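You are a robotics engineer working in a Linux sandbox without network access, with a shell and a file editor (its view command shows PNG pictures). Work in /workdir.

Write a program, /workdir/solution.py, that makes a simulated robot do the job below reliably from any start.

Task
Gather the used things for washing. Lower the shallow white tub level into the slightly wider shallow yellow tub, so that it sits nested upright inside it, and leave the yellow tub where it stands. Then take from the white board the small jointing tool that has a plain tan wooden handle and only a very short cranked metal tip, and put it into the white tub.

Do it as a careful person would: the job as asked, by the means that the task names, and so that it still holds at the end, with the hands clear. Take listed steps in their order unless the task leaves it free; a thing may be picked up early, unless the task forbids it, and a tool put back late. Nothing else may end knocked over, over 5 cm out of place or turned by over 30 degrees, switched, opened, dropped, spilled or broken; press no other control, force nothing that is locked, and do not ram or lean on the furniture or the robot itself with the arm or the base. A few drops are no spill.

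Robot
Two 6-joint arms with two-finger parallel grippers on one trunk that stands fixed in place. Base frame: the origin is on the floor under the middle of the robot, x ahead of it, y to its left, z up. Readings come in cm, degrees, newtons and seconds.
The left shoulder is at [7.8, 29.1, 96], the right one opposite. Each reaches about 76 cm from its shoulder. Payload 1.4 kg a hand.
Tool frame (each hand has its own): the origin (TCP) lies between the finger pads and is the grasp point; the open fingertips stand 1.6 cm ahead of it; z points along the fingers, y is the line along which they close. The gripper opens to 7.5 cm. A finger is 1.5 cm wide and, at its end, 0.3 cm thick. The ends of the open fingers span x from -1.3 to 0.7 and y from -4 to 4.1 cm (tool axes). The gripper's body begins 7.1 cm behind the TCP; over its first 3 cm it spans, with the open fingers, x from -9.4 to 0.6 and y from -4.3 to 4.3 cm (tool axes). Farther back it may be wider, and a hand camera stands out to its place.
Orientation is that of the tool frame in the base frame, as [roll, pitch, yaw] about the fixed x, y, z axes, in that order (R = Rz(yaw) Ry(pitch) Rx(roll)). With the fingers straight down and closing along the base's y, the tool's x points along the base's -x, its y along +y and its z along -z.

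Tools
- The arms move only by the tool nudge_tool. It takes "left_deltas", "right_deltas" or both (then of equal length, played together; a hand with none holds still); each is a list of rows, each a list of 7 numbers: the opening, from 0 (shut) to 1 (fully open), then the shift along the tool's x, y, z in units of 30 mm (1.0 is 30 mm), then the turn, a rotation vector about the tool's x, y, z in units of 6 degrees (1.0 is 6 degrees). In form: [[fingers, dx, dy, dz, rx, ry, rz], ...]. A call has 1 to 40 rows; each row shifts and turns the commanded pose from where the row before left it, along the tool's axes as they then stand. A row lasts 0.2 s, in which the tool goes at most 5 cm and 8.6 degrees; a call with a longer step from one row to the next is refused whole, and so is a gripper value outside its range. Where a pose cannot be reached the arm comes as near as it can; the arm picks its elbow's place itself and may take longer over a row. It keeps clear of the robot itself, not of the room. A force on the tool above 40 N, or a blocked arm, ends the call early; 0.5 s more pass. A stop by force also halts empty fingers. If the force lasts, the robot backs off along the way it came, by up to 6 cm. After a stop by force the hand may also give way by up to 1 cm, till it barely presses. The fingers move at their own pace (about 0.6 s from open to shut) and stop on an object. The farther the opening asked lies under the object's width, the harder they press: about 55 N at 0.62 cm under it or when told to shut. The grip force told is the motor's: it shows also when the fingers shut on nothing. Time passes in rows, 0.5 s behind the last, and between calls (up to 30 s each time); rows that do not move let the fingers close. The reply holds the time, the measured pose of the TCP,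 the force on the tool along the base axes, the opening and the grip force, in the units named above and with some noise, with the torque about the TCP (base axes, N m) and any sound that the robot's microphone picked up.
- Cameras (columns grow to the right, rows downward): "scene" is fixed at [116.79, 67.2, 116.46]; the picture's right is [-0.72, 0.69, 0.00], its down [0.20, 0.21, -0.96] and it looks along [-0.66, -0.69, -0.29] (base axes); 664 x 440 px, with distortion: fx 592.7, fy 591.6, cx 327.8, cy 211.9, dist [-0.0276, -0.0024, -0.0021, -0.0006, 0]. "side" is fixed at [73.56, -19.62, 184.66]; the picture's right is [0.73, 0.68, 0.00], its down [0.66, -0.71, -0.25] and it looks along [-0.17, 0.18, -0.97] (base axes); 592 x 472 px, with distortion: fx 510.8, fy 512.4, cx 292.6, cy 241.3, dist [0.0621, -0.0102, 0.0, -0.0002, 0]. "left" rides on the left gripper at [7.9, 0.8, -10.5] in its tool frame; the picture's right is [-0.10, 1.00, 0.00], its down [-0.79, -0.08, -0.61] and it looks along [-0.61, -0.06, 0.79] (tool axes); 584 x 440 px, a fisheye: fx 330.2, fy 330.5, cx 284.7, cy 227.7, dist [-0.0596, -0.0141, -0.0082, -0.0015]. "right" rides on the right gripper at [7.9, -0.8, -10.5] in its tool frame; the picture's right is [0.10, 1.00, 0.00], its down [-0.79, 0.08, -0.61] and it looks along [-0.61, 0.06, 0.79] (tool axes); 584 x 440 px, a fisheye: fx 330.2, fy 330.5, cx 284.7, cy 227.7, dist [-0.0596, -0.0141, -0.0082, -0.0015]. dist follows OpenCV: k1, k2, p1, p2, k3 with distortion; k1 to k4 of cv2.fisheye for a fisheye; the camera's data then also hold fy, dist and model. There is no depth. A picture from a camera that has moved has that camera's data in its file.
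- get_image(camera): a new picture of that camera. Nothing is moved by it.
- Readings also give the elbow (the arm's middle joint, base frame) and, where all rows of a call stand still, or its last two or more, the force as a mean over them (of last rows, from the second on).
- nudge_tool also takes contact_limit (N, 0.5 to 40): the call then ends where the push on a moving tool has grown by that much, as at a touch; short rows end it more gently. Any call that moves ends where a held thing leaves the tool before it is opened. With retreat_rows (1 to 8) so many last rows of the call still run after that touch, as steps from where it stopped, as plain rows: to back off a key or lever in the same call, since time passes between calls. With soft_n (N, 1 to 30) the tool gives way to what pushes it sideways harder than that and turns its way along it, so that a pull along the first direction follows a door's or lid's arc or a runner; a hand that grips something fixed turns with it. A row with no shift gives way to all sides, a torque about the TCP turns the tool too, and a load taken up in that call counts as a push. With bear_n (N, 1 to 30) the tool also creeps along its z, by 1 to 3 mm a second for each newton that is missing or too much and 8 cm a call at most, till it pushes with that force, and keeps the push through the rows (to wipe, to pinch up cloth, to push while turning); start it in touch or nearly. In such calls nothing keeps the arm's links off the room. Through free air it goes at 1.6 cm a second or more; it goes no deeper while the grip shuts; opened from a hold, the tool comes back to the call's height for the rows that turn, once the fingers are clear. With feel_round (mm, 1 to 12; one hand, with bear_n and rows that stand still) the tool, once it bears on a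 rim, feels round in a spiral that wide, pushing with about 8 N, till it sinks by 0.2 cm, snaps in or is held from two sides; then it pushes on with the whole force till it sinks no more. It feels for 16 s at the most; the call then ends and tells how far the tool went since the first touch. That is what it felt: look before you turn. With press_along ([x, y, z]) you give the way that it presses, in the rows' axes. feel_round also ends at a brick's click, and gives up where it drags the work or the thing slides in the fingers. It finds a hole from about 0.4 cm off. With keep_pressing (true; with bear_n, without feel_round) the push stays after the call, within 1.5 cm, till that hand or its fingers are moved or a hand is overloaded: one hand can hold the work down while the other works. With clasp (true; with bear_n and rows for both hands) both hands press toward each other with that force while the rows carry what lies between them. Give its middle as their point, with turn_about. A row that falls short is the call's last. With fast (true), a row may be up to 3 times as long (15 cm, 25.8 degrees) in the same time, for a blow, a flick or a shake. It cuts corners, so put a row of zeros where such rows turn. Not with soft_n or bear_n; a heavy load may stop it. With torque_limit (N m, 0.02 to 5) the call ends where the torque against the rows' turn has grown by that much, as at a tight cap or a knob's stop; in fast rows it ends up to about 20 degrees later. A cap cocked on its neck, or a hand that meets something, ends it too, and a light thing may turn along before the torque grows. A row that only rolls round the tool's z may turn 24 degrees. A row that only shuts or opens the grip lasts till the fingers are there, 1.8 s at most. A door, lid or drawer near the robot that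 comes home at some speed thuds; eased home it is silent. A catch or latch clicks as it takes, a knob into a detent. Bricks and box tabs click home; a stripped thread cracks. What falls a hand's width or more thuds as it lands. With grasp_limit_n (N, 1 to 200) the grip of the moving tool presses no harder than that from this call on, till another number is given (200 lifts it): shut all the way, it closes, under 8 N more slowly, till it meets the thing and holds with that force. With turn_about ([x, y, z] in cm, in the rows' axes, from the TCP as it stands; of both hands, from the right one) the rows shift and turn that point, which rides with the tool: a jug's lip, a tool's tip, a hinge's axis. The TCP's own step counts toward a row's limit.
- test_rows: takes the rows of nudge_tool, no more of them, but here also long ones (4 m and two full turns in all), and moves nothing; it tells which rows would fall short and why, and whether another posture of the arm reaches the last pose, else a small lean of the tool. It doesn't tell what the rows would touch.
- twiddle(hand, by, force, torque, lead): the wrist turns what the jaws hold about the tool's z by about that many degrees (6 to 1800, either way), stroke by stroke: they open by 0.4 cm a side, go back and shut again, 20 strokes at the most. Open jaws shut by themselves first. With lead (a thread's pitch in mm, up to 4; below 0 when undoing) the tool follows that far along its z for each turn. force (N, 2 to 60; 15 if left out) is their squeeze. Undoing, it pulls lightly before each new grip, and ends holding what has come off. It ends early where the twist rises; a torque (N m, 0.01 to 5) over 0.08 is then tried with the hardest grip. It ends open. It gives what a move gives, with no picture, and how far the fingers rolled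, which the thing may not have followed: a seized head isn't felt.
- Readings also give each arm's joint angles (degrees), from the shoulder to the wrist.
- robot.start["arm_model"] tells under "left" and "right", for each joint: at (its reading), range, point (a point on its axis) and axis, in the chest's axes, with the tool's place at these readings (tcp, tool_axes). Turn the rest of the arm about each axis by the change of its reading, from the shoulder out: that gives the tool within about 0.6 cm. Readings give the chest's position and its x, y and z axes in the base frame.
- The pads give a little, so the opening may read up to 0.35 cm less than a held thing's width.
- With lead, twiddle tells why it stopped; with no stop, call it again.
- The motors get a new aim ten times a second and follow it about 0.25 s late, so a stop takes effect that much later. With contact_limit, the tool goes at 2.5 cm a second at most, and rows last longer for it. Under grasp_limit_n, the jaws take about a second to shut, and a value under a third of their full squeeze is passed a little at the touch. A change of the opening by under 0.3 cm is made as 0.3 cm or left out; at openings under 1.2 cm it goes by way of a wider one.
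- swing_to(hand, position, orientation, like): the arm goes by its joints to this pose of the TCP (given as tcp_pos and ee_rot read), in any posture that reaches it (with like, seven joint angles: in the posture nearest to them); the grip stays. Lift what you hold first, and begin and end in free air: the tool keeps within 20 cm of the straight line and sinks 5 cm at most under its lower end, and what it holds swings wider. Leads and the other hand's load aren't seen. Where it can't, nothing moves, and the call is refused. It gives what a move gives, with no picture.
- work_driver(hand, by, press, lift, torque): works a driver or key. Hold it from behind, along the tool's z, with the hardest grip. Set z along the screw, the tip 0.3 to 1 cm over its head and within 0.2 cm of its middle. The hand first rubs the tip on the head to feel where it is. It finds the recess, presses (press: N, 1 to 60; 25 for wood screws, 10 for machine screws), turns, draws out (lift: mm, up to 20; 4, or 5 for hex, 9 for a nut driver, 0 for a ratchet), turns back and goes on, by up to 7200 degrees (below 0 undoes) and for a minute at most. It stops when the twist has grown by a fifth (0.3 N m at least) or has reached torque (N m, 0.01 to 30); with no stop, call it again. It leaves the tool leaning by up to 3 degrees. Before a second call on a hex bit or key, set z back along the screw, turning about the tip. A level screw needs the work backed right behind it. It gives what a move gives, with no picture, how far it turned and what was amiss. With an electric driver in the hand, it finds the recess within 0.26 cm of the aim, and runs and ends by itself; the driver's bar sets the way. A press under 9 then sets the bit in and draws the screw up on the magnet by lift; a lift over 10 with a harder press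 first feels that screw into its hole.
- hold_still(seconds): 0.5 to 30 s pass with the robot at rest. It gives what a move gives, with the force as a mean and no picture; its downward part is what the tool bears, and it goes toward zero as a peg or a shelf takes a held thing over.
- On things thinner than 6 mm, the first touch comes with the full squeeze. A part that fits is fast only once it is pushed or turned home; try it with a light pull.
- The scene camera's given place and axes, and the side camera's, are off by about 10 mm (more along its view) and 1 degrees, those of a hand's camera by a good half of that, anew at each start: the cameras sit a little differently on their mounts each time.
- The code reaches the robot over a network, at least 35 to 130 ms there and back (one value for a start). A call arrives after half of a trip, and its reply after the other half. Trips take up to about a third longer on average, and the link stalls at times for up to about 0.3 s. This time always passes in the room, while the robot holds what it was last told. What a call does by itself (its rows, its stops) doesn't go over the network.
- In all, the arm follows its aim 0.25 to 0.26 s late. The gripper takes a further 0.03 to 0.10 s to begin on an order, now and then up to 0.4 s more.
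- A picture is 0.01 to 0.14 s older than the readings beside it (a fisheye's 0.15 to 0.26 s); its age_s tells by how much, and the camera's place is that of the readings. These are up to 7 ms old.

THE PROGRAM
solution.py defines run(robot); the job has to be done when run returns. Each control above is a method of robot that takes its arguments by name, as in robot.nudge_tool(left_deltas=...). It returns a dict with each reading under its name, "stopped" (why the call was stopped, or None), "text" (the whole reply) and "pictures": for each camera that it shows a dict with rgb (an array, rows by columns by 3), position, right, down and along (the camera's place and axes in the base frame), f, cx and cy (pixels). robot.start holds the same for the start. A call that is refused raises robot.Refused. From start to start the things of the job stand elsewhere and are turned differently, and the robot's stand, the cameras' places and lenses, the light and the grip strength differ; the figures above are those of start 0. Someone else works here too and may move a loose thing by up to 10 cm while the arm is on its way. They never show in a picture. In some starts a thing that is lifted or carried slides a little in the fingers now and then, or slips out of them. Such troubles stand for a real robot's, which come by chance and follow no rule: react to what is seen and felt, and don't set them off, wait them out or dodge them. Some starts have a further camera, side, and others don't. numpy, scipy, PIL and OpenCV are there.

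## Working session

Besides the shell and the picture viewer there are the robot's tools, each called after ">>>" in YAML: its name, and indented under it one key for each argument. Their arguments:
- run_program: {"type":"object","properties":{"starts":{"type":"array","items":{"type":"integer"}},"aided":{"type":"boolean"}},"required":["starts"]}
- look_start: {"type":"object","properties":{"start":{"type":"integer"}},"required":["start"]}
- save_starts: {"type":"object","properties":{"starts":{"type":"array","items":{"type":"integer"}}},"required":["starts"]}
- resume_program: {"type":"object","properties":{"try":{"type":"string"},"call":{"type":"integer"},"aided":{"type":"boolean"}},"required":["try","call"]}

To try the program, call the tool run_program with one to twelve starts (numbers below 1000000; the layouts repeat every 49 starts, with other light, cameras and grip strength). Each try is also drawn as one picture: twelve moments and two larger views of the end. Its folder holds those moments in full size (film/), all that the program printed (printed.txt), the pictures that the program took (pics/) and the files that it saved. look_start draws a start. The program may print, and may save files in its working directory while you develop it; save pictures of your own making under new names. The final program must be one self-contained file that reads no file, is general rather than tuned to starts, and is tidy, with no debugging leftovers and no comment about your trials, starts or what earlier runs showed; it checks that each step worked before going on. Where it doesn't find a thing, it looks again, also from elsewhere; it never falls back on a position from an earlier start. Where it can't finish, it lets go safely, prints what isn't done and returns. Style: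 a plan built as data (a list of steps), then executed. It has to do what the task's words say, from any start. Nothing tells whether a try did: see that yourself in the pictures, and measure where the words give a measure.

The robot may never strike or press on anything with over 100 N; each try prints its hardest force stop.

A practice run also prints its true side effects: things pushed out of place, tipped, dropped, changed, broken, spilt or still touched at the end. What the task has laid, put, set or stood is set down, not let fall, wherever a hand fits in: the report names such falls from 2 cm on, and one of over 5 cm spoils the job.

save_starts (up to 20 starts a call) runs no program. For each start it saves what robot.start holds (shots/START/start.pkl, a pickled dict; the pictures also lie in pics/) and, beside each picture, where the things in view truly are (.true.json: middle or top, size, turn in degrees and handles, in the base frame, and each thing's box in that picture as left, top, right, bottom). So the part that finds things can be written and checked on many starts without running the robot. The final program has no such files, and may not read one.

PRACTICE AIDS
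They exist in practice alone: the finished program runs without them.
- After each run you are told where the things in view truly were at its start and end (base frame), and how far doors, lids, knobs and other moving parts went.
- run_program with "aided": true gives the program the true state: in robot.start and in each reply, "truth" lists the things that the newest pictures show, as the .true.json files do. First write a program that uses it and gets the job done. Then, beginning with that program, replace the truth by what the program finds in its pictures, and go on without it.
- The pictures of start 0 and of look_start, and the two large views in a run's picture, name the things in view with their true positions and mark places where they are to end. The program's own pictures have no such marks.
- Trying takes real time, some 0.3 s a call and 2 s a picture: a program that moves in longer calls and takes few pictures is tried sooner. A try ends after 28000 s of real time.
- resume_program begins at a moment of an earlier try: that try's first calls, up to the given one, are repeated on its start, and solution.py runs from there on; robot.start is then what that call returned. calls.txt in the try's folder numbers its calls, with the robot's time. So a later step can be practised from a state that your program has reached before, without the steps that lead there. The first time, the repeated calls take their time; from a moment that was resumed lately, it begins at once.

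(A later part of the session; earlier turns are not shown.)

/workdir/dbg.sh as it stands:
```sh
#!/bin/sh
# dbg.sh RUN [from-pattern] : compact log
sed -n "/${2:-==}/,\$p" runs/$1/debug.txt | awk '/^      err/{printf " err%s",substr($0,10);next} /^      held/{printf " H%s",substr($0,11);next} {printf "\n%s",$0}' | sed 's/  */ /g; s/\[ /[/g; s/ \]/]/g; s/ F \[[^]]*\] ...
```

```bash
cd /workdir && cat src/40_finding.py src/90_debug.py x_drop.py
```

```text
# ---------------------------------------------------------------- finding things in a picture

def peaks(places, merits, apart, count):
    """Indices of the best places, each some way from the better ones."""
    left, kept = np.argsort(-merits)[:200 * count], []
    while len(left) and len(kept) < count:
        kept.append(left[0])
        left = left[np.linalg.norm(places[left] - places[left[0]], axis=1) > apart]
    return kept


def places_in_view(view, centre, radius, steepness):
    """A grid on a level disc, as far as the camera sees it from above."""
    ticks = np.arange(-radius, radius, 0.6)
    offsets = np.stack(np.meshgrid(ticks, ticks, [0.0]), -1).reshape(-1, 3)
    places = centre + offsets[np.linalg.norm(offsets, axis=1) <= radius]
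    return places[view.within(places) & (unit(view.camera.p - places)[:, 2] > steepness)]


def whiteness(view, pose):
    """About 1.15 for the inside of a white tub and 0.6 for a yellow one, in warm light and in cold."""
    spots = pose(np.vstack([Tub.RING[::4] * r - Z * 0.7 for r in (1.5, 3.0, 4.5)]))
    red, green, blue = view.sample(view.rgb, view.project(spots))[view.shows(spots)].T + 2.0
    return float(np.median(red * blue / green ** 2 * (green / 100) ** 0.35)) if len(green) > 8 else None


def tub_match(view, found):
    return found.score - excess(0.25, found.seen)


def tub_likeness(view, found):
    """The match, less what speaks for the other tub."""
    sign, colour = -1 if found.shape is YELLOW else 1, whiteness(view, found.pose)
    return tub_match(view, found) - 0.07 - (0.1 if colour is None else 3 * excess(0.03, sign * (colour - 0.9)))


def tub_guesses(view, tub, centre, radius):
    """Try the outline at all places of a disc, and some way above and below it where that looks different."""
    eye = view.camera.p
    step = max(0.8, 0.07 * (eye - centre)[2])
    heights = np.arange(-int(4.1 / step), int(4.1 / step) + 1) * step
    places = np.vstack([places_in_view(view, centre + Z * height, radius, 0.15) for height in heights])
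    distances = np.linalg.norm(eye - places, axis=1)
    aspects = (4 * np.log(distances)).round() + 100 * (8 * unit(eye - places)[:, 2]).round()
    merits = np.zeros(len(places))
    for alike in (aspects == aspect for aspect in np.unique(aspects)):
        poses = Pose(places[alike], about(Z, bearing(eye - places[alike])))
        points, directions = tub.outline(poses[0].inverse()(eye))
        few, blur = slice(None, None, len(points) // 30), np.clip(0.35 * view.pixels_per_cm(poses.p[0]), 1.5, 7.0)
        merits[alike] = view.support(poses(points[few]), poses.turn(directions[few]), round(blur)).mean(-1)
    return [Pose(places[i]) for i in peaks(places, merits, 3.0, 5)]


def handle_support(view, poses, blur):
    centres, directions = along_line([X, X * 10.5], 6)
    directions = np.broadcast_to(poses.turn(directions), poses.p.shape[:-1] + directions.shape)
    return view.support(*rod_edges(poses(centres), directions, 1.22, view.camera.p), blur).mean(-1)


def line_support(view, poses, start, end, blur):
    points, directions = along_line([start, end], 4)
    directions = np.broadcast_to(poses.turn(directions), poses.p.shape[:-1] + directions.shape)
    return view.support(poses(points), directions, blur, "line").mean(-1)


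def crank_support(view, shape, poses, blur):
    """How well wire is seen along the shank and along the tip."""
    elbow, corner, tip = shape.crank
    return [line_support(view, poses, 0.75 * elbow + 0.25 * corner, corner, blur),
            line_support(view, poses, corner, tip, blur)]


def overlong(view, shape, poses, blur):
    """How well wire is seen beyond the end of the short tip."""
    _, corner, tip = shape.crank
    return excess(line_support(view, poses, tip + 0.3 * (tip - corner), tip + 0.9 * (tip - corner), blur), 0.1)


def handle_shades(view, pose):
    """The shades in four rows along a handle's near side, and which of them are in view."""
    eye = pose.inverse()(view.camera.p)
    facing = about(X, np.degrees(np.arctan2(eye[2], eye[1])) + np.array([-30, -10, 10, 30])) @ Y
    spots = pose(np.outer(np.arange(1.5, 10.0, 0.4), X) + 1.2 * facing[:, None])
    return view.sample(view.shade, view.project(spots)) + 0.03, view.shows(spots)


def mottling(view, pose):
    """How much a handle's brightness varies from spot to spot along it, beyond what plain wood does."""
    shade, shown = handle_shades(view, pose)
    bumps = abs(shade[:, 1:-1] * 2 / (shade[:, :-2] + shade[:, 2:]) - 1).mean(-1)[shown[:, :-2] & shown[:, 2:]]
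    return float(excess(np.percentile(bumps, 65), 0.014)) if len(bumps) else 1.0


def dimness(view, pose):
    """Tells a handle from its own shadow, which has the same outline."""
    return float(excess(0.8, np.percentile(handle_shades(view, pose)[0].mean(-1), 80)))


def jointer_match(view, found):
    """High only where the handle's sides and ends, the shank and the tip all fit, as far as they are in view."""
    eye = found.pose.inverse()(view.camera.p)
    (points, directions), *crank = found.shape.pieces(eye)
    butt, front, left = points[:, 0] < 0.45, points[:, 0] > 10.85, points @ np.cross(X, eye) > 0
    side = ~butt & ~front
    parts = [(points[part], directions[part], "edge") for part in (butt, front, front, side & left, side & ~left)]
    if crank:
        parts += [(*part, "edge") for part in crank] + [(*along_line(found.shape.crank[1:], 5), "line")]
    scores = []
    for points, directions, mark in parts:
        shown = view.shows(found.pose(points))
        if shown.sum() >= 3:
            scores.append(view.support(found.pose(points[shown]), found.pose.turn(directions[shown]), 1.5, mark).mean())
    return np.mean(scores + sorted(scores)[:2]) - 0.03 * (len(parts) - len(scores)) if len(scores) > 3 else 0.0


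def jointer_likeness(view, found):
    """The match, less what speaks for another tool or for no tool: a mottled handle, a long tip, a dark ground."""
    ground = np.median(view.sample(view.shade, view.project(found.pose(found.shape.crank[2] + 1.5 * Tub.RING[::6]))))
    return (jointer_match(view, found) - 15 * mottling(view, found.pose) - 0.1 * (ground < 0.6)
            - 0.3 * overlong(view, found.shape, found.pose, 2.5) - 0.03 * (found.shape.roll > 0))


def crank_guesses(view, centre, radius):
    """First any bent wire like the crank, then those with a handle on them, a little nearer or farther too."""
    eye, shape, corner = view.camera.p, JOINTER, JOINTER.crank[1]
    places = places_in_view(view, centre - Z, radius + 7.0, 0.3)
    if not len(places):
        return []
    blur = min(7.0, 0.3 * np.median(view.pixels_per_cm(places)))
    turns = about(Z, np.arange(0, 360, 12.0))
    merits = np.array([np.minimum(*crank_support(view, shape, Pose(places - R @ corner, R), blur)) for R in turns])
    turn, place = np.unravel_index(np.argsort(-merits.ravel())[:600], merits.shape)
    twist, scale = np.reshape(np.meshgrid(np.arange(-6, 7, 3.0), [0.86, 0.93, 1.0, 1.07, 1.15]), (2, -1))
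    R = (turns[turn, None] @ about(Z, twist)).reshape(-1, 3, 3)
    poses = Pose((eye + (places[place, None] - eye) * scale[:, None]).reshape(-1, 3) - R @ corner, R)
    handle = handle_support(view, poses, 0.8 * blur)
    parts = np.array([handle, *crank_support(view, shape, poses, 0.8 * blur)])
    merits = parts.mean(0) + parts.min(0) + 0.5 * handle - 0.7 * overlong(view, shape, poses, 0.8 * blur)
    marks = view.project(poses(np.array([2 * X, corner]))).reshape(-1, 4)
    return [poses[i] for i in peaks(marks, merits, 5 * blur, 8)]


def handle_guesses(view, centre, radius):
    """Any plain rod as thick and as long as the handle, near the camera."""
    places = places_in_view(view, centre, radius, 0.5)
    if not len(places):
        return []
    blur = min(7.0, 0.3 * np.median(view.pixels_per_cm(places)))
    turns = about(Z, np.arange(0, 180, 7.5))
    merits = np.array([handle_support(view, Pose(places - R @ HANDLE.middle, R), blur) for R in turns])
    R = turns[merits.argmax(0)]
    poses = Pose(places - R @ HANDLE.middle, R)
    fits = [fit(view, HANDLE, poses[i], (1.2, 0.4, 1.0), (0, 6, 4)) for i in peaks(places, merits.max(0), 1.7, 14)]
    merits = [found.score - excess(0.6, found.seen) - 15 * mottling(view, found.pose) - 0.6 * dimness(view, found.pose)
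              for found in fits]
    return [fits[i].pose for i in peaks(np.array([found.middle for found in fits]), np.array(merits), 1.0, 6)]


def reversed_handle(pose):
    return pose @ Pose(X * Jointer.STATIONS[-1], about(Z, 180))


def with_crank(view, handle, heading):
    """The jointer whose crank stands off a handle where wire is best seen; the handle alone if none is.

    In doubt the crank is taken to be at the end that lies toward the heading.
    """
    likely, unlikely = sorted((handle, reversed_handle(handle)), key=lambda pose: -pose.R[:, 0] @ heading)
    ways = [(shape, pose) for pose in (likely, unlikely) for shape in ROLLED_JOINTERS]
    merits = [sum(crank_support(view, shape, pose, 4.0)) for shape, pose in ways]
    fits = [fit(view, *ways[i], 0.3, (5.0, 2.5, 2.5)) for i in np.argsort(merits)[-3:]] + [fit(view, HANDLE, likely, 0.1, 1.0)]
    return max(fits, key=lambda found: whole_match(view, found) - 0.06 * (found.pose.R[:, 0] @ heading < 0))


def whole_match(view, found):
    return jointer_match(view, found) - 0.17 * (found.shape is HANDLE)


def match(view, found):
    return (tub_match if isinstance(found.shape, Tub) else jointer_match)(view, found)


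def best_of(view, fits, judge, least=0.43, handicaps=0.0):
    """The fit that is judged best, if it is good enough."""
    for found in fits:
        found.merit = float(judge(view, found))
    if fits:
        best = fits[np.argmax(np.array([found.merit for found in fits]) - handicaps)]
        if best.merit > least:
            return best
    return None


def follow(view, last):
    """Find a thing close to where it was last seen."""
    if isinstance(last.shape, Tub):
        leeways = [(shift, (turn, turn, 0.0)) for shift, turn in ((0.4, 1.5), (0.8, 2.5), (1.8, 3.5))]
    else:
        leeways = [(0.3, 1.0), ((0.4, 0.7, 0.5), 1.5), ((1.5, 1.5, 0.7), 4.0)]
    fits = [fit(view, last.shape, last.pose, shift, turn) for shift, turn in leeways]
    return best_of(view, fits, match, 0.34, np.array([0.0, 0.01, 0.06]))


def follow_held(view, held, tool):
    """Find a thing in the hand, where it may have slid and swivelled between the pads."""
    def fitted(swivel, leeway):
        guess = tool @ Pose(R=about(Y, swivel)) @ held.pose
        return fit(view, held.shape, guess, (0.5 * leeway, 0.15, 0.5 * leeway), (2.0, 3.5 * leeway, 2.0), tool)

    fits, handicaps = [fitted(0, leeway) for leeway in (0.5, 1.2, 2.5)], [0.0, 0.01, 0.04]
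    if max(match(view, found) for found in fits) < 0.55:
        fits, handicaps = fits + [fitted(swivel, 2.0) for swivel in (-15, 15)], handicaps + [0.08, 0.08]
    found = best_of(view, fits, match, 0.3, np.array(handicaps))
    return found if found and found.score > 0.46 else None


def search(view, shape, centre, radius):
    """Look for a thing that rests about level, with its middle on a disc."""
    if isinstance(shape, Tub):
        fits = [fit(view, shape, pose, 0.8, (3.5, 3.5, 0)) for pose in tub_guesses(view, shape, centre, radius)]
        return best_of(view, fits, tub_match if shape is NEST else tub_likeness)
    fits = [fit(view, JOINTER, pose, (0.6, 0.5, 0.3), 2.5) for pose in crank_guesses(view, centre, radius)]
    return best_of(view, fits, jointer_likeness)


def search_fallen(view, centre, heading, is_other_tool):
    """Look from close by for a jointer that may lie any way round, on the board, the bench or another tool."""
    def likeness(view, found):
        return (min(whole_match(view, found), jointer_match(view, Sighting(HANDLE, found.pose)))
                - 15 * mottling(view, found.pose) - 0.6 * dimness(view, found.pose)
                - 0.05 * excess(abs(found.middle[2] - JOINTER_Z), 2.5))

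    handles = [handle for handle in handle_guesses(view, centre, 14.0) if not is_other_tool(handle)]
    fits = [with_crank(view, handle, heading) for handle in handles[:2]]
    upright = search(view, JOINTER, centre, 14.0)
    if upright and not is_other_tool(upright.pose):
        fits.append(upright)
    return best_of(view, fits, likeness, 0.33)


def inside_of(view, tub):
    """The shades that a view shows within a tub's rim."""
    spots = tub(np.vstack([Tub.RING[::int(5 / r)] * r - Z for r in np.arange(0.5, 5.0, 0.4)]))
    return view.sample(view.shade, view.project(spots)) + 0.02


def changed_share(before, after):
    """The share of spots that look different, whatever the exposure."""
    return float((abs(after - before * np.median(after / before, axis=0)).max(1) > 0.09).mean())




# ======== development only
import pickle, time, traceback
np.set_printoptions(precision=1, suppress=True, linewidth=200)
_LOG = open("debug.txt", "w"); _VIEWS = []; _N = [0]; _FITS = []
def _p(*a): print(*a, file=_LOG); _LOG.flush()
_play = Hand.play
def play(self, steps, **k):
    r = _play(self, steps, **k); _N[0] += (len(steps) + 41) // 40; R = self.readings
    _p("  #%d t%.0f" % (_N[0], R["t"]), self.side[0], "n%d" % len(steps), self.pose.p, "w", self.width, "g", R[self.side + "_grasp_force"], "F", R[self.side + "_force"], r or "",
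       [l for l in R["text"].split("\n") if not l.startswith(("left_", "right_", "chest", "t:")) and "joints allow" not in l] or "")
    return r
Hand.play = play
_move = Hand.move
def move(self, *goals, **k):
    r = _move(self, *goals, **k); g = goals[-1]
    _p("      err", self.pose.p - g.p, "%.1f" % self.pose.gap(g)[1], "margins %.1f %.0f" % self.linkage.margins(g))
    return r
Hand.move = move
_init = View.__init__
def init(self, picture, camera=None):
    _init(self, picture, camera); self.id = len(_VIEWS)
    _VIEWS.append(dict(picture=picture, camera=(self.camera.p, self.camera.R), fits=[], hand=None))
    if len(_VIEWS) > 2: _N[0] += 1
View.__init__ = init
_look = Hand.look
def look(self):
    v = _look(self); _VIEWS[-1]["hand"] = (self.side, self.pose.p, self.pose.R, self.width); return v
Hand.look = look
_best_of = best_of
def _key(s): return "handle" if s is HANDLE else s.name + (str(s.roll) if getattr(s, "roll", 0) else "")
def best_of(view, guesses, *a, **k):
    _FITS = guesses
    f = _best_of(view, guesses, *a, **k)
    b = f or (max(_FITS, key=lambda f: f.merit) if _FITS else None)
    if b:
        _VIEWS[view.id]["fits"].append((_key(b.shape), b.pose.p, b.pose.R, f is not None, b.merit))
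        _p("  v%d" % view.id, _key(b.shape), "OK" if f else "NO", "of", len(guesses), "like %.2f score %.2f seen %.2f" % (b.merit, b.score, b.seen), b.middle, rotvec_of(b.pose.R).round(0),
           ("col %.2f" % (whiteness(view, b.pose) or -1)) if isinstance(b.shape, Tub) else "mot %.3f" % mottling(view, b.pose))
    return f
_inspect = Job.inspect_load
def inspect_load(self, *a, **k):
    v = _inspect(self, *a, **k); _p("      held", self.held.middle, rotvec_of(self.held.pose.R).round(0)); return v
Job.inspect_load = inspect_load
_cheapest = cheapest
def cheapest(*a):
    r = _cheapest(*a); _p("  plan %.1f" % r[1], r[0].round(1)); return r
def _wrap(step):
    action = step.action
    def act(job):
        _p("==", step.name)
        try: return action(job)
        except Setback as e: _p("SETBACK", e); raise
    step.action = act
for _s in PLAN: _wrap(_s)
_run = run
def run(robot):
    t = time.process_time()
    try: _run(robot)
    finally:
        for v in _VIEWS:
            v["picture"] = dict(v["picture"], rgb=cv2.imencode(".png", v["picture"]["rgb"])[1])
        pickle.dump(_VIEWS, open("views.pkl", "wb")); print("cpu %.0f views %d" % (time.process_time() - t, len(_VIEWS)))

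_left = [2]; _armed = [False]; _rng = [None]
_play2 = Hand.play
def play(self, steps, **k):
    if _armed[0] and len(steps) > 6:
        _armed[0] = False; n = int(_rng[0].integers(2, 7)) if _left[0] % 2 else int(_rng[0].integers(3, len(steps)))
        _play2(self, steps[:n], **k); self.set_opening(2.9); self.set_opening(4.0); self.set_opening(0.0)
        _p("== DROP", n, len(steps), self.pose.p)
        return "practice drop"
    return _play2(self, steps, **k)
Hand.play = play
_lay = PLAN[8].action
def _laying(job):
    if _rng[0] is None: _rng[0] = np.random.default_rng(int(abs(job.pose_of(NEST).p[0]) * 1000))
    if _left[0]: _left[0] -= 1; _armed[0] = True
    _lay(job)
PLAN[8].action = _laying
```

```bash
cd /workdir && cat src/00_head.py src/10_geometry.py src/20_shapes.py src/30_view.py
```

```text
from dataclasses import dataclass
from itertools import chain

import cv2
import numpy as np
from scipy.optimize import least_squares
from scipy.spatial.transform import Rotation

# ---------------------------------------------------------------- geometry (cm, degrees)

X, Y, Z = np.eye(3)
FINGERS_DOWN = np.diag([-1.0, 1.0, -1.0])


def norm(v):
    return float(np.linalg.norm(v))


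def unit(v):
    v = np.asarray(v, float)
    return v / (np.linalg.norm(v, axis=-1, keepdims=True) + 1e-12)


def spin(rotvec):
    """Rotation matrices for rotation vectors in degrees."""
    return Rotation.from_rotvec(np.asarray(rotvec, float), degrees=True).as_matrix()


def rotvec_of(R):
    return Rotation.from_matrix(R).as_rotvec(degrees=True)


def wrapped(degrees):
    return (degrees + 180) % 360 - 180


def bearing(v):
    return np.degrees(np.arctan2(v[..., 1], v[..., 0]))


def toward(degrees):
    a = np.radians(degrees)
    return np.stack([np.cos(a), np.sin(a), np.zeros_like(a)], -1)


def angle_between(a, b):
    return float(np.degrees(np.arccos(np.clip(unit(a) @ unit(b), -1, 1))))


def aligning(a, b):
    """The least rotation that takes direction a to direction b."""
    return spin(unit(np.cross(a, b)) * angle_between(a, b))


def about(axis, degrees):
    return spin(np.multiply.outer(degrees, axis))


def excess(value, limit=0.0):
    return np.maximum(value - limit, 0.0)


class Pose:
    """A place p and axes R, or arrays of them; calling it maps points of its own frame outward."""

    def __init__(self, p=(0, 0, 0), R=np.eye(3)):
        self.p, self.R = np.array(p, float), np.array(R, float)

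    def __call__(self, points):
        points = np.asarray(points, float)
        if points.ndim == 1:
            return self.R @ points + self.p
        return self.turn(points) + self.p[..., None, :]

    def __getitem__(self, index):
        return Pose(self.p[index], self.R[index] if self.R.ndim > 2 else self.R)

    def turn(self, directions):
        return directions @ self.R.swapaxes(-1, -2)

    def __matmul__(self, other):
        return Pose((self.R @ other.p[..., None])[..., 0] + self.p, self.R @ other.R)

    def inverse(self):
        back = self.R.swapaxes(-1, -2)
        return Pose(-(back @ self.p[..., None])[..., 0], back)

    def shifted(self, by):
        return Pose(self.p + by, self.R)

    def raised(self, by):
        return self.shifted(np.multiply.outer(by, Z))

    def levelled(self):
        return Pose(self.p, about(Z, bearing(self.R[:, 0])))

    def blend(self, other, t):
        return Pose(self.p + np.multiply.outer(t, other.p - self.p), self.R @ about(rotvec_of(self.R.T @ other.R), t))

    def gap(self, other):
        """Distance and angle to another pose."""
        return norm(other.p - self.p), norm(rotvec_of(self.R.T @ other.R))


def cheapest(cost, *ranges):
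    """The arguments within the ranges at which a vectorised cost is least, and that cost."""
    low, high = np.array(ranges, float).T
    rng = np.random.default_rng(0)
    tries = rng.uniform(low, high, (800 * len(ranges), len(ranges)))
    for _ in range(8 + len(ranges)):
        costs = cost(*tries.T)
        best = tries[np.argsort(costs)[:40]]
        steps = best[rng.integers(40, size=600)] - best[rng.integers(40, size=600)]
        offspring = best[rng.integers(20, size=600)] + steps * rng.uniform(0, 0.9, (600, 1))
        tries = np.clip(np.vstack([best, offspring + rng.normal(0, 0.005, steps.shape) * (high - low)]), low, high)
    return tries[0], float(costs.min())


# ---------------------------------------------------------------- shapes of the things

BENCH_Z = 76.2          # heights at which a search begins; each close look measures them anew
JOINTER_Z = 79.1


def along_line(points, count):
    """Evenly spaced points of a polyline, with its directions there."""
    points = np.asarray(points, float)
    run = np.r_[0, np.cumsum(np.linalg.norm(np.diff(points, axis=0), axis=1))]
    at = (np.arange(count) + 0.5) / count * run[-1]
    piece = np.searchsorted(run, at) - 1
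    direction = unit(np.diff(points, axis=0))[piece]
    return points[piece] + direction * (at - run[piece])[:, None], direction


def rod_edges(centres, directions, radius, eye):
    """Both outlines of a round rod as seen from the eye."""
    side = unit(np.cross(directions, eye - centres)) * np.reshape(radius, (-1, 1))
    return np.concatenate([centres + side, centres - side], -2), np.concatenate([directions, directions], -2)


def silhouette(cloud, eye, count):
    """The outline of a convex cloud of points as seen from the eye."""
    rays = (cloud - eye) @ aligning(Z, cloud.mean(0) - eye)
    corners = cv2.convexHull((rays[:, :2] / rays[:, 2:]).astype(np.float32), returnPoints=False).ravel()
    loop = np.roll(corners, -corners.argmin())
    return along_line(cloud[np.r_[loop, loop[0]]], count)


class Tub:
    """A cone with a bead round its rim. Its frame lies at the rim's top, z up."""
    BEAD = 0.27
    RING = toward(np.arange(0, 360, 6.0))
    ROUND = np.cross(Z, RING)
    middle = np.zeros(3)

    def __init__(self, name, rim, foot, height):
        self.name, self.rim, self.foot, self.height = name, rim, foot, height
        self.wall = rim + 0.03
        self.slope = (self.wall - foot) / height

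    def bead_outline(self, eye):
        """The bead's edges, but for those that blend with the wall or hide behind the near rim."""
        points, directions = rod_edges(self.RING * self.rim - Z * self.BEAD, self.ROUND, self.BEAD, eye)
        near, open_top = self.RING @ eye > self.rim + 1.3, eye[2] > 0.08 * norm(eye)
        distinct = np.r_[~near & open_top, near | open_top]
        return points[distinct], directions[distinct]

    def outline(self, eye):
        parts = [self.bead_outline(eye)]
        level = self.wall + self.slope * eye[2]
        facing = self.RING @ eye > level
        parts.append(((self.RING * self.foot - Z * self.height)[facing], self.ROUND[facing]))
        if abs(level) < 0.95 * norm(eye[:2]):
            for side in (-1, 1):
                out = toward(bearing(eye) + side * np.degrees(np.arccos(level / norm(eye[:2]))))
                parts.append(along_line([out * (self.wall - self.slope) - Z, out * self.foot - Z * self.height], 8))
        return [np.vstack(part) for part in zip(*parts)]

    def hulls(self):
        return [np.vstack([self.RING * (self.rim + self.BEAD), self.RING * self.foot - Z * self.height])]

    def overlap(self, pose, balls, margin):
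        """How far balls (x, y, z, radius) that ride on a pose in this frame must rise to clear tub and bench."""
        centres, radii = pose(balls[:, :3]), balls[:, 3]
        r, wide = np.hypot(centres[..., 0], centres[..., 1]), radii + margin
        inner, outer = self.rim - self.BEAD, self.rim + self.BEAD + 0.7
        beside = excess(np.maximum(inner - r, r - outer))
        on_rim = np.sqrt(excess(wide ** 2 - beside ** 2)) - margin
        within = np.maximum(0.25 - self.height + radii, (r + wide - inner) / self.slope)
        lowest = np.where(beside < wide, on_rim, np.where(r < inner, within, 1.0 - self.height + radii))
        return (lowest - centres[..., 2]).max(-1)


class Nest(Tub):
    """One tub seated in another, in the inner one's frame."""

    def __init__(self, name, inner, outer, seated):
        super().__init__(name, inner.rim, inner.foot, inner.height)
        self.outer, self.drop = outer, Z * seated

    def outline(self, eye):
        points, directions = self.outer.outline(eye + self.drop)
        points = points - self.drop
        crossing = points + (eye - points) * ((-self.BEAD - points[:, 2]) / np.maximum(eye[2] - points[:, 2], 0.1))[:, None]
        past_rim = (np.hypot(crossing[:, 0], crossing[:, 1]) > self.rim + self.BEAD + 0.1) & (points @ eye > -2 * norm(eye))
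        return [np.vstack(part) for part in zip(self.bead_outline(eye), (points[past_rim], directions[past_rim]))]


class Jointer:
    """A turned handle along x from its butt, and a crank that is rolled up from the right by some degrees."""
    name = "jointer"
    STATIONS = np.array([0.0, 0.4, 1.0, 2.2, 4.0, 6.0, 8.0, 9.7, 10.9, 11.4])
    RADII = np.array([0.81, 1.04, 1.11, 1.2, 1.27, 1.28, 1.27, 1.19, 1.07, 0.81])
    RADIUS = RADII.max()
    CRANK = np.array([[11.85, 0.0, -0.14], [12.02, -5.41, -1.0], [15.61, -5.06, -0.95]])
    WIRE = 0.17
    middle = np.array([6.4, 0.0, 0.0])

    def __init__(self, roll):
        self.roll, self.crank = roll, self.CRANK @ about(X, roll)
        ring = np.roll(Tub.RING, 1, axis=1)
        self.handle = np.vstack([X * s + ring * r for s, r in zip(self.STATIONS, self.RADII)])
        axis, wire = along_line([X * 0.4, X * 11.0], 10)[0], along_line(self.crank, 9)[0]
        self.balls = np.vstack([np.c_[axis, np.interp(axis[:, 0], self.STATIONS, self.RADII)],
                                np.c_[np.vstack([wire, self.crank]), np.full(12, self.WIRE)]])

    def pieces(self, eye):
        """The outlines of the handle, the shank and the tip."""
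        elbow, corner, tip = self.crank
        points, directions = silhouette(self.handle, eye, 132)
        kept = (np.arange(132) % 3 == 0) | (abs(directions[:, 0]) < 0.8)        # closer together round the ends
        return [(points[kept], directions[kept]),
                rod_edges(*along_line([0.75 * elbow + 0.25 * corner, corner], 12), self.WIRE, eye),
                rod_edges(*along_line([corner, tip], 10), self.WIRE, eye)]

    def outline(self, eye):
        return [np.vstack(part) for part in zip(*self.pieces(eye))]

    def hulls(self):
        return [self.handle, self.crank[:2], self.crank[1:]]


class Handle(Jointer):
    """The jointer without regard to its crank."""

    def pieces(self, eye):
        return super().pieces(eye)[:1]


class Fingers:
    """Both fingers at a given opening, in the tool frame."""
    TIP = 1.6
    GAZE = np.array([-0.61, 0.0, 0.79])     # where the hand's camera looks
    BACK = np.array([[0.5, 0.28, 1.63], [0.51, 0.77, -1.16], [0.48, 1.59, -3.06], [0.54, 2.36, -5.07],
                     [0.2, 2.55, -5.8]])
    CREASE = np.array([[0.43, -0.03, 1.6], [0.67, 0.37, -5.6]])
    FRONT = np.array([[-0.37, 0.02, 1.75], [-1.69, 0.0, 0.29], [-2.79, 0.1, -0.8], [-4.94, 0.22, -3.22]])
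    BODY = np.array([[x, y, z] for x in (-9.4, 0.6) for y in np.linspace(-6.5, 6.5, 7) for z in (-5.8, -10.0)])
    FINGER_BALLS = np.array([[0.25, 0.15, 1.4, 0.22], [0.15, 0.3, 0.2, 0.35], [0.1, 0.4, -1.1, 0.45],
                             [0.0, 0.7, -2.5, 0.7], [-0.3, 1.0, -4.0, 1.0], [-0.6, 1.2, -5.5, 1.3],
                             [-0.3, 0.1, 1.4, 0.22], [-1.3, 0.2, 0.3, 0.3], [-2.4, 0.25, -0.8, 0.35],
                             [-3.5, 0.3, -2.0, 0.4], [-4.5, 0.4, -3.2, 0.5]])
    WRIST_BALLS = np.array([[x, y, -8.6, 1.6] for x in (-1.0, -4.4, -7.8) for y in (-4.0, 0.0, 4.0)]
                           + [[9.0, 0.0, -11.9, 2.0], [-4.4, 0.0, -14.0, 4.0], [-4.4, 0.0, -20.0, 4.0]])
    middle = np.zeros(3)

    def __init__(self, opening):
        self.opening = opening
        centres, radii = self.FINGER_BALLS[:, :3], self.FINGER_BALLS[:, 3]
        self.balls = np.vstack([np.c_[finger, radii] for finger in self.both(centres)] + [self.WRIST_BALLS])

    def both(self, points):
        return [(np.asarray(points) + Y * self.opening / 2) * [1, side, 1] for side in (-1, 1)]

    def lowest(self, pose):
        return (pose(self.balls[:, :3])[..., 2] - self.balls[:, 3]).min(-1)

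    def outline(self, eye):
        lines = ((self.BACK, 24), (self.CREASE, 10), (self.FRONT, 18), ([self.CREASE[0], self.BACK[0]], 2))
        parts = [along_line(line, count) for points, count in lines for line in self.both(points)]
        return [np.vstack(part) for part in zip(*parts)]

    def hulls(self):
        tip = np.vstack([self.BACK[:2], self.CREASE[:1], self.FRONT[:3]])
        root = np.vstack([self.BACK[1:], self.CREASE[1:], self.FRONT[2:], [[-7.5, 0.3, -6.0]]])
        return self.both(tip) + self.both(root) + [self.BODY]


WHITE = Tub("white tub", rim=6.4, foot=5.64, height=6.3)
YELLOW = Tub("yellow tub", rim=7.03, foot=5.87, height=6.85)
SEATED = 0.85           # height of the white tub's rim over the yellow one's when nested
NEST = Nest("pair of tubs", WHITE, YELLOW, SEATED)
JOINTER, HANDLE = Jointer(0), Handle(0)
ROLLED_JOINTERS = [Jointer(roll) for roll in range(0, 201, 10)]


# ---------------------------------------------------------------- pictures

class View:
    """One picture with its camera, and the thin edges in it with their directions."""

    def __init__(self, picture, camera=None):
        self.rgb = picture["rgb"]
        self.camera = camera or self.camera_of(picture)
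        self.focal = np.array([picture["f"], picture.get("fy", picture["f"])], float)
        self.centre = np.array([picture["cx"], picture["cy"]], float)
        self.lens = np.array(picture.get("dist", np.zeros(5)), float)
        self.fisheye = picture.get("model") == "fisheye"
        self.shade = cv2.GaussianBlur((self.rgb / 255.0).astype(np.float32) ** 0.6, (0, 0), 0.8)
        self.marks = {"edge": self._edges(), "line": self._lines()}
        self.clear = np.zeros(self.rgb.shape[:2], np.uint8)
        self.clear[3:-3, 3:-3] = 1
        if self.fisheye:
            rows, cols = np.indices(self.clear.shape)
            self.clear[np.hypot(cols - self.centre[0], rows - self.centre[1]) > 0.93 * self.focal[0]] = 0
        self._blurred = {}

    @staticmethod
    def camera_of(picture):
        u, _, vt = np.linalg.svd(np.array([picture[k] for k in ("right", "down", "along")], float).T)
        return Pose(picture["position"], u @ vt)

    @staticmethod
    def _beside(image, a, b, distance):
        """The image's values on both sides of each pixel, across the direction that (a, b) encodes."""
        normal = np.arctan2(b, a) / 2
        rows, cols = np.indices(image.shape, np.float32)
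        return [cv2.remap(image, cols + d * np.cos(normal), rows + d * np.sin(normal), cv2.INTER_LINEAR,
                          borderMode=cv2.BORDER_REPLICATE) for d in (distance, -distance)]

    def _edges(self):
        """Per pixel: an edge's strength (0 to 1) times the cosine and sine of twice its normal's angle."""
        gx, gy = cv2.Sobel(self.shade, -1, 1, 0) / 8, cv2.Sobel(self.shade, -1, 0, 1) / 8
        a, b = (gx * gx - gy * gy).mean(2), (2 * gx * gy).mean(2)
        power = np.hypot(a, b)
        crest = np.maximum(*self._beside(power, a, b, 1.0)) <= power
        return np.dstack([a, b]) * (crest / (power + 0.011 ** 2))[..., None]

    def _lines(self):
        """The same for thin lines: dark ones on a bright ground and bright ones on a dark ground."""
        grey = self.shade.mean(2)
        ground, smooth = np.sign(cv2.blur(grey, (21, 21)) - 0.4), cv2.GaussianBlur(grey, (0, 0), 1.6)
        xx, xy, yy = (ground * cv2.Sobel(smooth, -1, 2 - n, n) for n in range(3))
        a, b = xx - yy, 2 * xy
        bend = xx + yy + np.hypot(a, b)
        crest = np.maximum(*self._beside(bend, a, b, 1.0)) <= bend
        depth = excess(np.minimum(*(ground * (side - grey) for side in self._beside(grey, a, b, 5.0))))
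        return unit(np.dstack([a, b])).astype(np.float32) * (crest * depth ** 2 / (depth ** 2 + 0.06 ** 2))[..., None]

    def project(self, points):
        x, y, z = np.moveaxis((points - self.camera.p) @ self.camera.R, -1, 0)
        k = self.lens
        if self.fisheye:
            r = np.hypot(x, y) + 1e-9
            t = np.minimum(np.arctan2(r, z), 1.25)
            t2 = t * t
            gain = t * (1 + t2 * (k[0] + t2 * (k[1] + t2 * (k[2] + t2 * k[3])))) / r
            return np.stack([x * gain, y * gain], -1) * self.focal + self.centre
        z = np.maximum(z, 1e-3)
        x, y = np.clip(x / z, -1.2, 1.2), np.clip(y / z, -1.2, 1.2)
        r2 = x * x + y * y
        gain = 1 + r2 * (k[0] + r2 * (k[1] + r2 * k[4]))
        return np.stack([x * gain + 2 * k[2] * x * y + k[3] * (r2 + 2 * x * x),
                         y * gain + k[2] * (r2 + 2 * y * y) + 2 * k[3] * x * y], -1) * self.focal + self.centre

    def pixels_per_cm(self, points):
        return self.focal[0] / np.linalg.norm(points - self.camera.p, axis=-1)

    @staticmethod
    def sample(image, pixels):
        flat = pixels.reshape(-1, 2).astype(np.float32)
        grid = np.resize(flat, (len(flat) // 1024 + 1, 1024, 2))
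        values = cv2.remap(image, grid, None, cv2.INTER_LINEAR).reshape(grid.size // 2, -1)[:len(flat)]
        return values.reshape(pixels.shape[:-1] + image.shape[2:])

    def within(self, points):
        pixels = self.project(points)
        return ((pixels > 0) & (pixels < self.rgb.shape[1::-1])).all(-1)

    def shows(self, points):
        return self.sample(self.clear, self.project(points)) > 0

    def cover(self, shape, pose):
        """Leave out of account what a shape hides."""
        for points in shape.hulls():
            hull = cv2.convexHull(self.project(pose(points)).round().astype(np.int32))
            cv2.fillConvexPoly(self.clear, hull, 0)
            cv2.polylines(self.clear, [hull], True, 0, 6)
        self._blurred = {}

    def trace(self, points, directions):
        """Pixels of outline points, and the outline's unit normals there."""
        pixels = self.project(points)
        return pixels, unit(self.project(points + 0.05 * directions) - pixels)[..., ::-1] * [1, -1]

    def support(self, points, directions, blur, mark="edge"):
        """For each point, how well an edge or line of its direction lies within the blur (up to 1)."""
        blur = max(1.2, round(2 * blur) / 2)
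        if (mark, blur) not in self._blurred:
            marks = self.marks[mark] * self.clear[..., None]
            self._blurred[mark, blur] = cv2.GaussianBlur(marks, (0, 0), blur) * 2.5 * blur
        pixels, n = self.trace(points, directions)
        found = self.sample(self._blurred[mark, blur], pixels)
        return np.minimum(found[..., 0] * (n[..., 0] ** 2 - n[..., 1] ** 2)
                          + found[..., 1] * 2 * n[..., 0] * n[..., 1], 1.0)

    def nearest_edges(self, pixels, normals):
        """The strongest step in colour close along each normal, and whether there is one."""
        offsets = np.arange(-2.5, 2.6, 0.25)
        ahead, behind = (self.sample(self.shade, pixels[:, None] + (offsets + d)[:, None] * normals[:, None])
                         for d in (0.6, -0.6))
        step = np.linalg.norm(ahead - behind, axis=-1)
        best = step.argmax(1)
        found = (best > 0) & (best < len(offsets) - 1) & (step.max(1) > 0.02)
        return pixels + offsets[best, None] * normals, found & (self.sample(self.clear, pixels) > 0)


@dataclass
class Sighting:
    """Where a shape lies, how well its outline fits, what share of that is in view, and the verdict on it."""
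    shape: object
    pose: Pose
    score: float = 0.0
    seen: float = 0.0
    merit: float = 0.0

    @property
    def middle(self):
        return self.pose(self.shape.middle)


def fit(view, shape, guess, shift, turn, pivot=None):
    """Fit a shape's outline to the edges.

    shift and turn say how far off the guess may be along the axes of the pivot, by default the shape's middle.
    """
    spread = np.r_[np.broadcast_to(shift, 3), np.broadcast_to(turn, 3)] + 1e-3
    pivot = pivot or guess @ Pose(shape.middle)
    from_pivot = pivot.inverse() @ guess
    rng = np.random.default_rng(0)

    def pose_at(x):
        return pivot @ Pose(x[..., :3], spin(x[..., 3:])) @ from_pivot

    def outline_at(x):
        return shape.outline(pose_at(x).inverse()(view.camera.p))

    x, cover = np.zeros(6), np.diag(spread ** 2)
    widest = np.clip(0.3 * spread[:3].max() * view.pixels_per_cm(pivot.p), 1.5, 7.0)
    for blur, count in zip(np.geomspace(widest, 1.2, 8), (1500, 600, 400, 300, 250, 250, 200, 200)):
        points, directions = outline_at(x)
        tries = np.vstack([x, rng.multivariate_normal(x, cover, count)])
        poses = pose_at(tries)
        merit = view.support(poses(points), poses.turn(directions), blur).mean(1) - 0.003 * ((tries / spread) ** 2).sum(1)
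        best = tries[np.argsort(-merit)[:25]]
        x, cover = best.mean(0), 1.5 * np.cov(best.T) + np.diag((0.02 * spread) ** 2)
    for _ in range(3):
        points, directions = outline_at(x)
        pixels, normals = view.trace(pose_at(x)(points), pose_at(x).turn(directions))
        edges, found = view.nearest_edges(pixels, normals)

        def misses(x):
            return np.r_[((view.project(pose_at(x)(points)) - edges) * normals).sum(1)[found], 4.0 * x / spread]

        x = least_squares(misses, x, loss="soft_l1", f_scale=0.4, x_scale=spread, max_nfev=12).x
    pose = pose_at(x)
    shown = view.shows(pose(points))
    score = view.support(pose(points), pose.turn(directions), 1.2)[shown].sum() / max(shown.sum(), 10)
    return Sighting(shape, pose, float(score), float(shown.mean()))
```

```bash
cd /workdir && ls runs | tail -8; ./dbg.sh 025_start4 "== find the jointer" 150 | cut -c1-150 | head -120
```

```text
024_start23
024_start28
024_start32
024_start44
025_start13
025_start23
025_start4
025_start46

== find the jointer
 #36 t74 r n10 [47 -29.9 96.4] w 7.5 g 0.0 err [0 0.1 0.4] 0.2 m 6.2 20
 v15 jointer OK of 8 like 0.51 sc 0.55 seen 1.00 [60.1 -30.9 80.7] [-1 3 12] mot 0.000
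 plan 0.1 [16.6 25.8 0.3]
 plan 2.9 [44.8 34.5 -0.9]
 #38 t80 r n6 [54.9 -30.1 91.7] w 7.5 g 0.0 err [-0 0.4 0.2] 0.4 m 3.0 24
 v16 jointer OK of 8 like 0.65 sc 0.65 seen 1.00 [61.3 -30.7 79.4] [-0 -0 13] mot 0.000
== pick up the jointer
 plan 0.3 [6.9 28.6 5.2 0.4 -0 31.2 28.6 -12.1 0.9 0.5]
 plan 501.9 [3 58 -38 0.3 -29.4 -116 25 82.5 -2.1 0.7]
 #40 t84 r n6 [54.9 -32.4 89.5] w 7.5 g 0.1 err [0.1 0.2 -0.5] 0.8 m 7.9 47
 v17 jointer OK of 3 like 0.58 sc 0.59 seen 1.00 [61.2 -30.7 79.6] [-0 -0 14] mot 0.000
 v17 jointer OK of 8 like 0.56 sc 0.58 seen 1.00 [60.9 -30.8 79.9] [-0 1 14] mot 0.000
 #42 t89 r n8 [61.5 -30.9 83.7] w 5.29 g 0.1 err [0.1 0.1 0.1] 0.5 m 3.7 47
 v18 jointer OK of 3 like 0.59 sc 0.61 seen 0.91 [63.7 -31.8 79.5] [-0 -0 15] mot 0.003
 #44 t92 r n4 [61.6 -31.2 87] w 5.29 g 0.0 err [0 -0 0] 0.4 m 2.8 41
 plan 0.7 [8.4 31.1 -10.1 0.2 0.1 41.2 29.4 -5.7 0.9 0.5]
 plan 1352.7 [3 58 -38 0.9 -30.3 -29.1 25 85.5 0.6 -2.2]
 #45 t95 r n6 [58.3 -32.7 89.5] w 7.5 g 0.1 err [0 -0.1 -0.3] 0.8 m 7.7 55
 v19 jointer OK of 3 like 0.65 sc 0.68 seen 1.00 [63.9 -31.9 79.8] [-0 -0 15] mot 0.000
 #47 t99 r n9 [65.3 -30.8 83.9] w 4.9 g 0.0 err [0.1 -0 0.1] 0.6 m 2.7 49
 v20 jointer OK of 3 like 0.65 sc 0.67 seen 0.91 [63.8 -31.6 79.5] [-0 -1 15] mot 0.004
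 #49 t101 r n4 [65.3 -31.1 80.4] w 4.9 g 0.0 err [0 -0 0.2] 0.4 m 3.2 53
 v21 jointer OK of 3 like 0.65 sc 0.67 seen 0.89 [63.8 -31.9 79.4] [0 -2 15] mot 0.015
 #51 t104 r n2 [65.4 -31.1 80.3] w 2.49 g 51.3 
 #52 t106 r n4 [65.2 -31 83.9] w 2.49 g 51.3 err [-0.2 0.1 -0.3] 0.9 m 3.3 53
 v22 jointer OK of 5 like 0.53 sc 0.64 seen 0.79 [63.7 -31.6 83] [1 -3 15] mot 0.026 H [1.8 0 -0] [5 -151 14]
== lay it into the white tub
 plan 0.3 [47.9 28.9 -7.7 0.9 0.5]
 #54 t109 r n6 [62 -24.3 88.5] w 2.49 g 51.1 
 #55 t111 r n2 [62.1 -24.4 88.6] w 2.88 g 0.0 ['heard: thud']
 #56 t113 r n2 [62.1 -24.3 88.6] w 3.98 g 0.0 
 #57 t114 r n2 [62.2 -24.3 88.8] w 0.0 g 39.4 
== DROP 6 21 [62.2 -24.3 88.8] err [20.9 -17.2 -4.2] 29.7 m 25.9 41
SETBACK practice drop
 #58 t116 r n2 [62.2 -24.3 88.8] w 1.51 g 0.2 
 #59 t118 r n7 [60.5 -24.5 94.9] w 1.51 g 0.0 err [-0.2 -0 0.7] 0.8 m 6.9 58
== see that it lies in the tub
 plan 0.0 [8.1 25 -0]
 plan 0.2 [19.6 25.9 -0.5]
 #60 t121 r n10 [41.5 -9.9 97.9] w 7.48 g 0.0 err [-0 -0.3 0.9] 1.9 m 4.3 12
 v23 pair of tubs OK of 5 like 0.64 sc 0.64 seen 1.00 [44.4 -7.1 84.1] [-2 2 0] col 0.93
SETBACK the white tub still looks empty
== find the jointer
 plan 0.2 [17.9 26 0.2]
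 plan 2.3 [41.5 32.9 -0.9]
 #62 t126 r n10 [55.6 -25.2 92] w 7.48 g 0.0 err [0.2 -0.1 0.4] 0.7 m 3.0 26
 v24 jointer OK of 8 like 0.63 sc 0.60 seen 1.00 [61.9 -26.4 80.1] [-0 2 12] mot 0.000
 v24 jointer OK of 3 like 0.65 sc 0.63 seen 1.00 [62.2 -26.4 79.6] [0 0 12] mot 0.000
 plan 0.2 [17.2 25.9 0.3]
 plan 2.1 [40 32.2 -0.9]
 #64 t134 r n4 [54.9 -23.8 91.9] w 7.48 g 0.0 err [0.1 -0.1 0.4] 0.3 m 3.0 25
 v25 jointer OK of 8 like 0.48 sc 0.56 seen 0.91 [61.6 -26.2 80.3] [-0 2 12] mot 0.000
 v25 jointer10 OK of 3 like 0.55 sc 0.60 seen 0.95 [62.3 -26.2 79.5] [10 1 13] mot 0.000
== pick up the jointer
 plan 0.3 [6.9 28.3 1.4 0.4 0 45 29 -8.2 0.9 0.6]
 plan 144.0 [3 58 -38 0.5 -25.8 -114.1 25 81.8 0.3 -0.2]
 #66 t143 r n4 [55.6 -27.9 89.4] w 7.48 g 0.1 err [-0.1 0 -0.7] 1.1 m 7.6 48
 v26 jointer OK of 3 like 0.63 sc 0.64 seen 1.00 [62.3 -26.5 79.8] [0 -0 13] mot 0.000
 #68 t147 r n8 [62.2 -26.3 83.6] w 5.38 g 0.0 err [-0.3 0.2 -0.2] 0.4 m 3.2 47
 #69 t148 r n1 [62.5 -26.5 83.8] w 5.38 g 0.1 err [0.1 -0 0] 0.2 m 3.2 47
 v27 jointer OK of 3 like 0.58 sc 0.63 seen 0.94 [62.3 -26.2 79.5] [-2 -1 13] mot 0.015
 #71 t151 r n4 [62.4 -26 80.1] w 5.38 g 0.1 err [-0.1 0.2 -0.1] 0.4 m 3.8 53
 v28 jointer OK of 3 like 0.57 sc 0.69 seen 0.68 [62.3 -26 79.4] [-2 -1 13] mot 0.022
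 v28 jointer NO of 8 like 0.22 sc 0.30 seen 1.00 [66.6 -9 80.8] [-6 0 -84] mot 0.000
 #73 t155 r n2 [62.5 -26.2 79.9] w 2.49 g 51.1 
 #74 t157 r n4 [62 -26.2 83.5] w 2.49 g 51.1 err [-0.4 0 -0.4] 1.6 m 3.1 47
 v29 jointer OK of 3 like 0.67 sc 0.68 seen 0.73 [62 -26.2 82.9] [0 0 14] mot 0.046 H [0.3 -0 0.5] [-1 -153 -1]
== lay it into the white tub
 plan 0.3 [34.9 29.2 -7.3 0.9 0.6]
 #76 t162 r n13 [51 -11.9 91.2] w 2.49 g 51.3 
 #77 t163 r n2 [51.1 -11.9 91.5] w 2.88 g 0.1 ['heard: thud']
 #78 t165 r n2 [51.2 -11.8 91.6] w 3.98 g 0.1 
 #79 t167 r n2 [51.2 -11.9 91.6] w 0.0 g 39.3 
== DROP 13 19 [51.2 -11.9 91.6] err [9.7 -4.4 -1.5] 9.7 m 24.1 46
SETBACK practice drop
 #80 t168 r n2 [51.2 -11.9 91.7] w 1.51 g 0.0 
 #81 t171 r n7 [49.5 -12.7 97.3] w 1.51 g 0.0 err [-0.1 -0.1 0.4] 0.4 m 14.9 71
== see that it lies in the tub
 plan 0.0 [8.1 25 -0]
 plan 0.2 [19.6 25.9 -0.5]
 #82 t173 r n8 [41.5 -9.9 97.7] w 7.5 g 0.1 err [-0.1 -0.3 0.7] 1.4 m 4.3 12
 v30 pair of tubs OK of 5 like 0.65 sc 0.65 seen 1.00 [44.4 -7.1 84] [-1 2 -0] col 0.93
SETBACK the white tub still looks empty
== find the jointer
 plan 0.0 [9.7 25.1 0.1]
 plan 0.5 [25.1 27.4 -0.7]
 #84 t177 r n6 [48.3 -12.5 91.8] w 7.5 g 0.1 err [0.1 0.3 0.4] 0.3 m 3.4 19
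 v31 jointer OK of 8 like 0.56 sc 0.72 seen 1.00 [52.1 -17.1 77.8] [-1 -1 38] mot 0.000
 v31 jointer OK of 3 like 0.64 sc 0.72 seen 1.00 [52.1 -17.1 77.8] [-1 -1 38] mot 0.000
 plan 0.0 [8 25 0]
 plan 0.6 [25.8 27.6 -0.7]
 #86 t185 r n4 [47.4 -14.5 90.4] w 7.5 g 0.0 err [0 0.2 -1.1] 1.3 m 4.1 19
 v32 jointer OK of 8 like 0.63 sc 0.77 seen 0.90 [51.8 -17.4 78.1] [1 -3 40] mot 0.002
 v32 jointer OK of 3 like 0.68 sc 0.77 seen 0.90 [51.8 -17.4 78.1] [1 -3 40] mot 0.002
== pick up the jointer
 plan 0.3 [6.4 19.5 8.4 0.7 -0 38.2 28.8 -21.2 0.9 0.5]
 plan 12.7 [4.3 15.3 -34.5 0.4 2.2 -25.6 37.6 38.5 1.2 1]
 #88 t195 r n6 [47.2 -22.2 88.9] w 7.5 g 0.1 err [-0.1 -0.2 -0.3] 0.8 m 9.3 36
 v33 jointer OK of 3 like 0.68 sc 0.73 seen 1.00 [52.2 -17.7 78.3] [-1 1 39] mot 0.000
 #90 t198 r n8 [52.5 -18.3 82.8] w 5.1 g 0.0 err [0.1 -0 0.5] 0.5 m 6.5 42
 #91 t199 r n1 [52.5 -18.3 82.5] w 5.1 g 0.1 err [0.1 0 0.2] 0.6 m 6.5 42
 v34 jointer OK of 3 like 0.75 sc 0.80 seen 0.75 [52.2 -17.1 77.9] [-3 -0 39] mot 0.026
 #93 t201 r n1 [52.1 -17.8 81.6] w 5.1 g 0.1 err [-0.2 -0 -0.4] 0.8 m 6.4 42
 #94 t202 r n2 [52.5 -17.8 81.7] w 5.1 g 0.0 err [0.2 -0 -0.2] 0.2 m 6.4 42
 #95 t204 r n1 [52.2 -17.8 81.7] w 5.1 g 0.0 err [-0.2 -0 -0.2] 0.6 m 6.4 42
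 v35 jointer OK of 3 like 0.71 sc 0.79 seen 0.74 [52.2 -17.1 78] [-3 -0 39] mot 0.038
 #97 t206 r n4 [52.2 -17.3 78.9] w 5.1 g 0.1 err [0.1 0 0.2] 0.7 m 7.3 48
 v36 jointer OK of 3 like 0.71 sc 0.76 seen 0.69 [52.2 -17 77.8] [-3 -1 39] mot 0.029
 #99 t208 r n1 [51.9 -17.3 78.4] w 5.1 g 0.1 err [-0.1 -0.1 -0.1] 0.4 m 7.4 49
 v37 jointer OK of 3 like 0.67 sc 0.73 seen 0.69 [52.2 -17 77.7] [-4 -1 39] mot 0.021
 #101 t210 r n2 [52 -17.3 78.4] w 2.49 g 50.4 
 #102 t212 r n4 [51.8 -17.4 81.8] w 2.49 g 51.0 err [-0.3 -0.1 -0.6] 0.9 m 6.5 42
 v38 jointer OK of 3 like 0.63 sc 0.70 seen 0.53 [52 -17.1 81.1] [-2 -0 39] mot 0.043 H [-0.1 -0 0.8] [-3 -160 -16]
== lay it into the white tub
 plan 0.2 [39.7 28.5 -21.6 0.9 0.4]
 #104 t215 r n13 [52.4 -13 87.9] w 0.0 g 39.1 stopped in row 6 (right hand): the held thing left the tool; the commanded pose is now the measured one 
SETBACK stopped in row 6 (right hand): the held thing left the tool; the commanded pose is now the measured one
 #105 t217 r n2 [52.4 -13 87.9] w 1.51 g 0.0 
```

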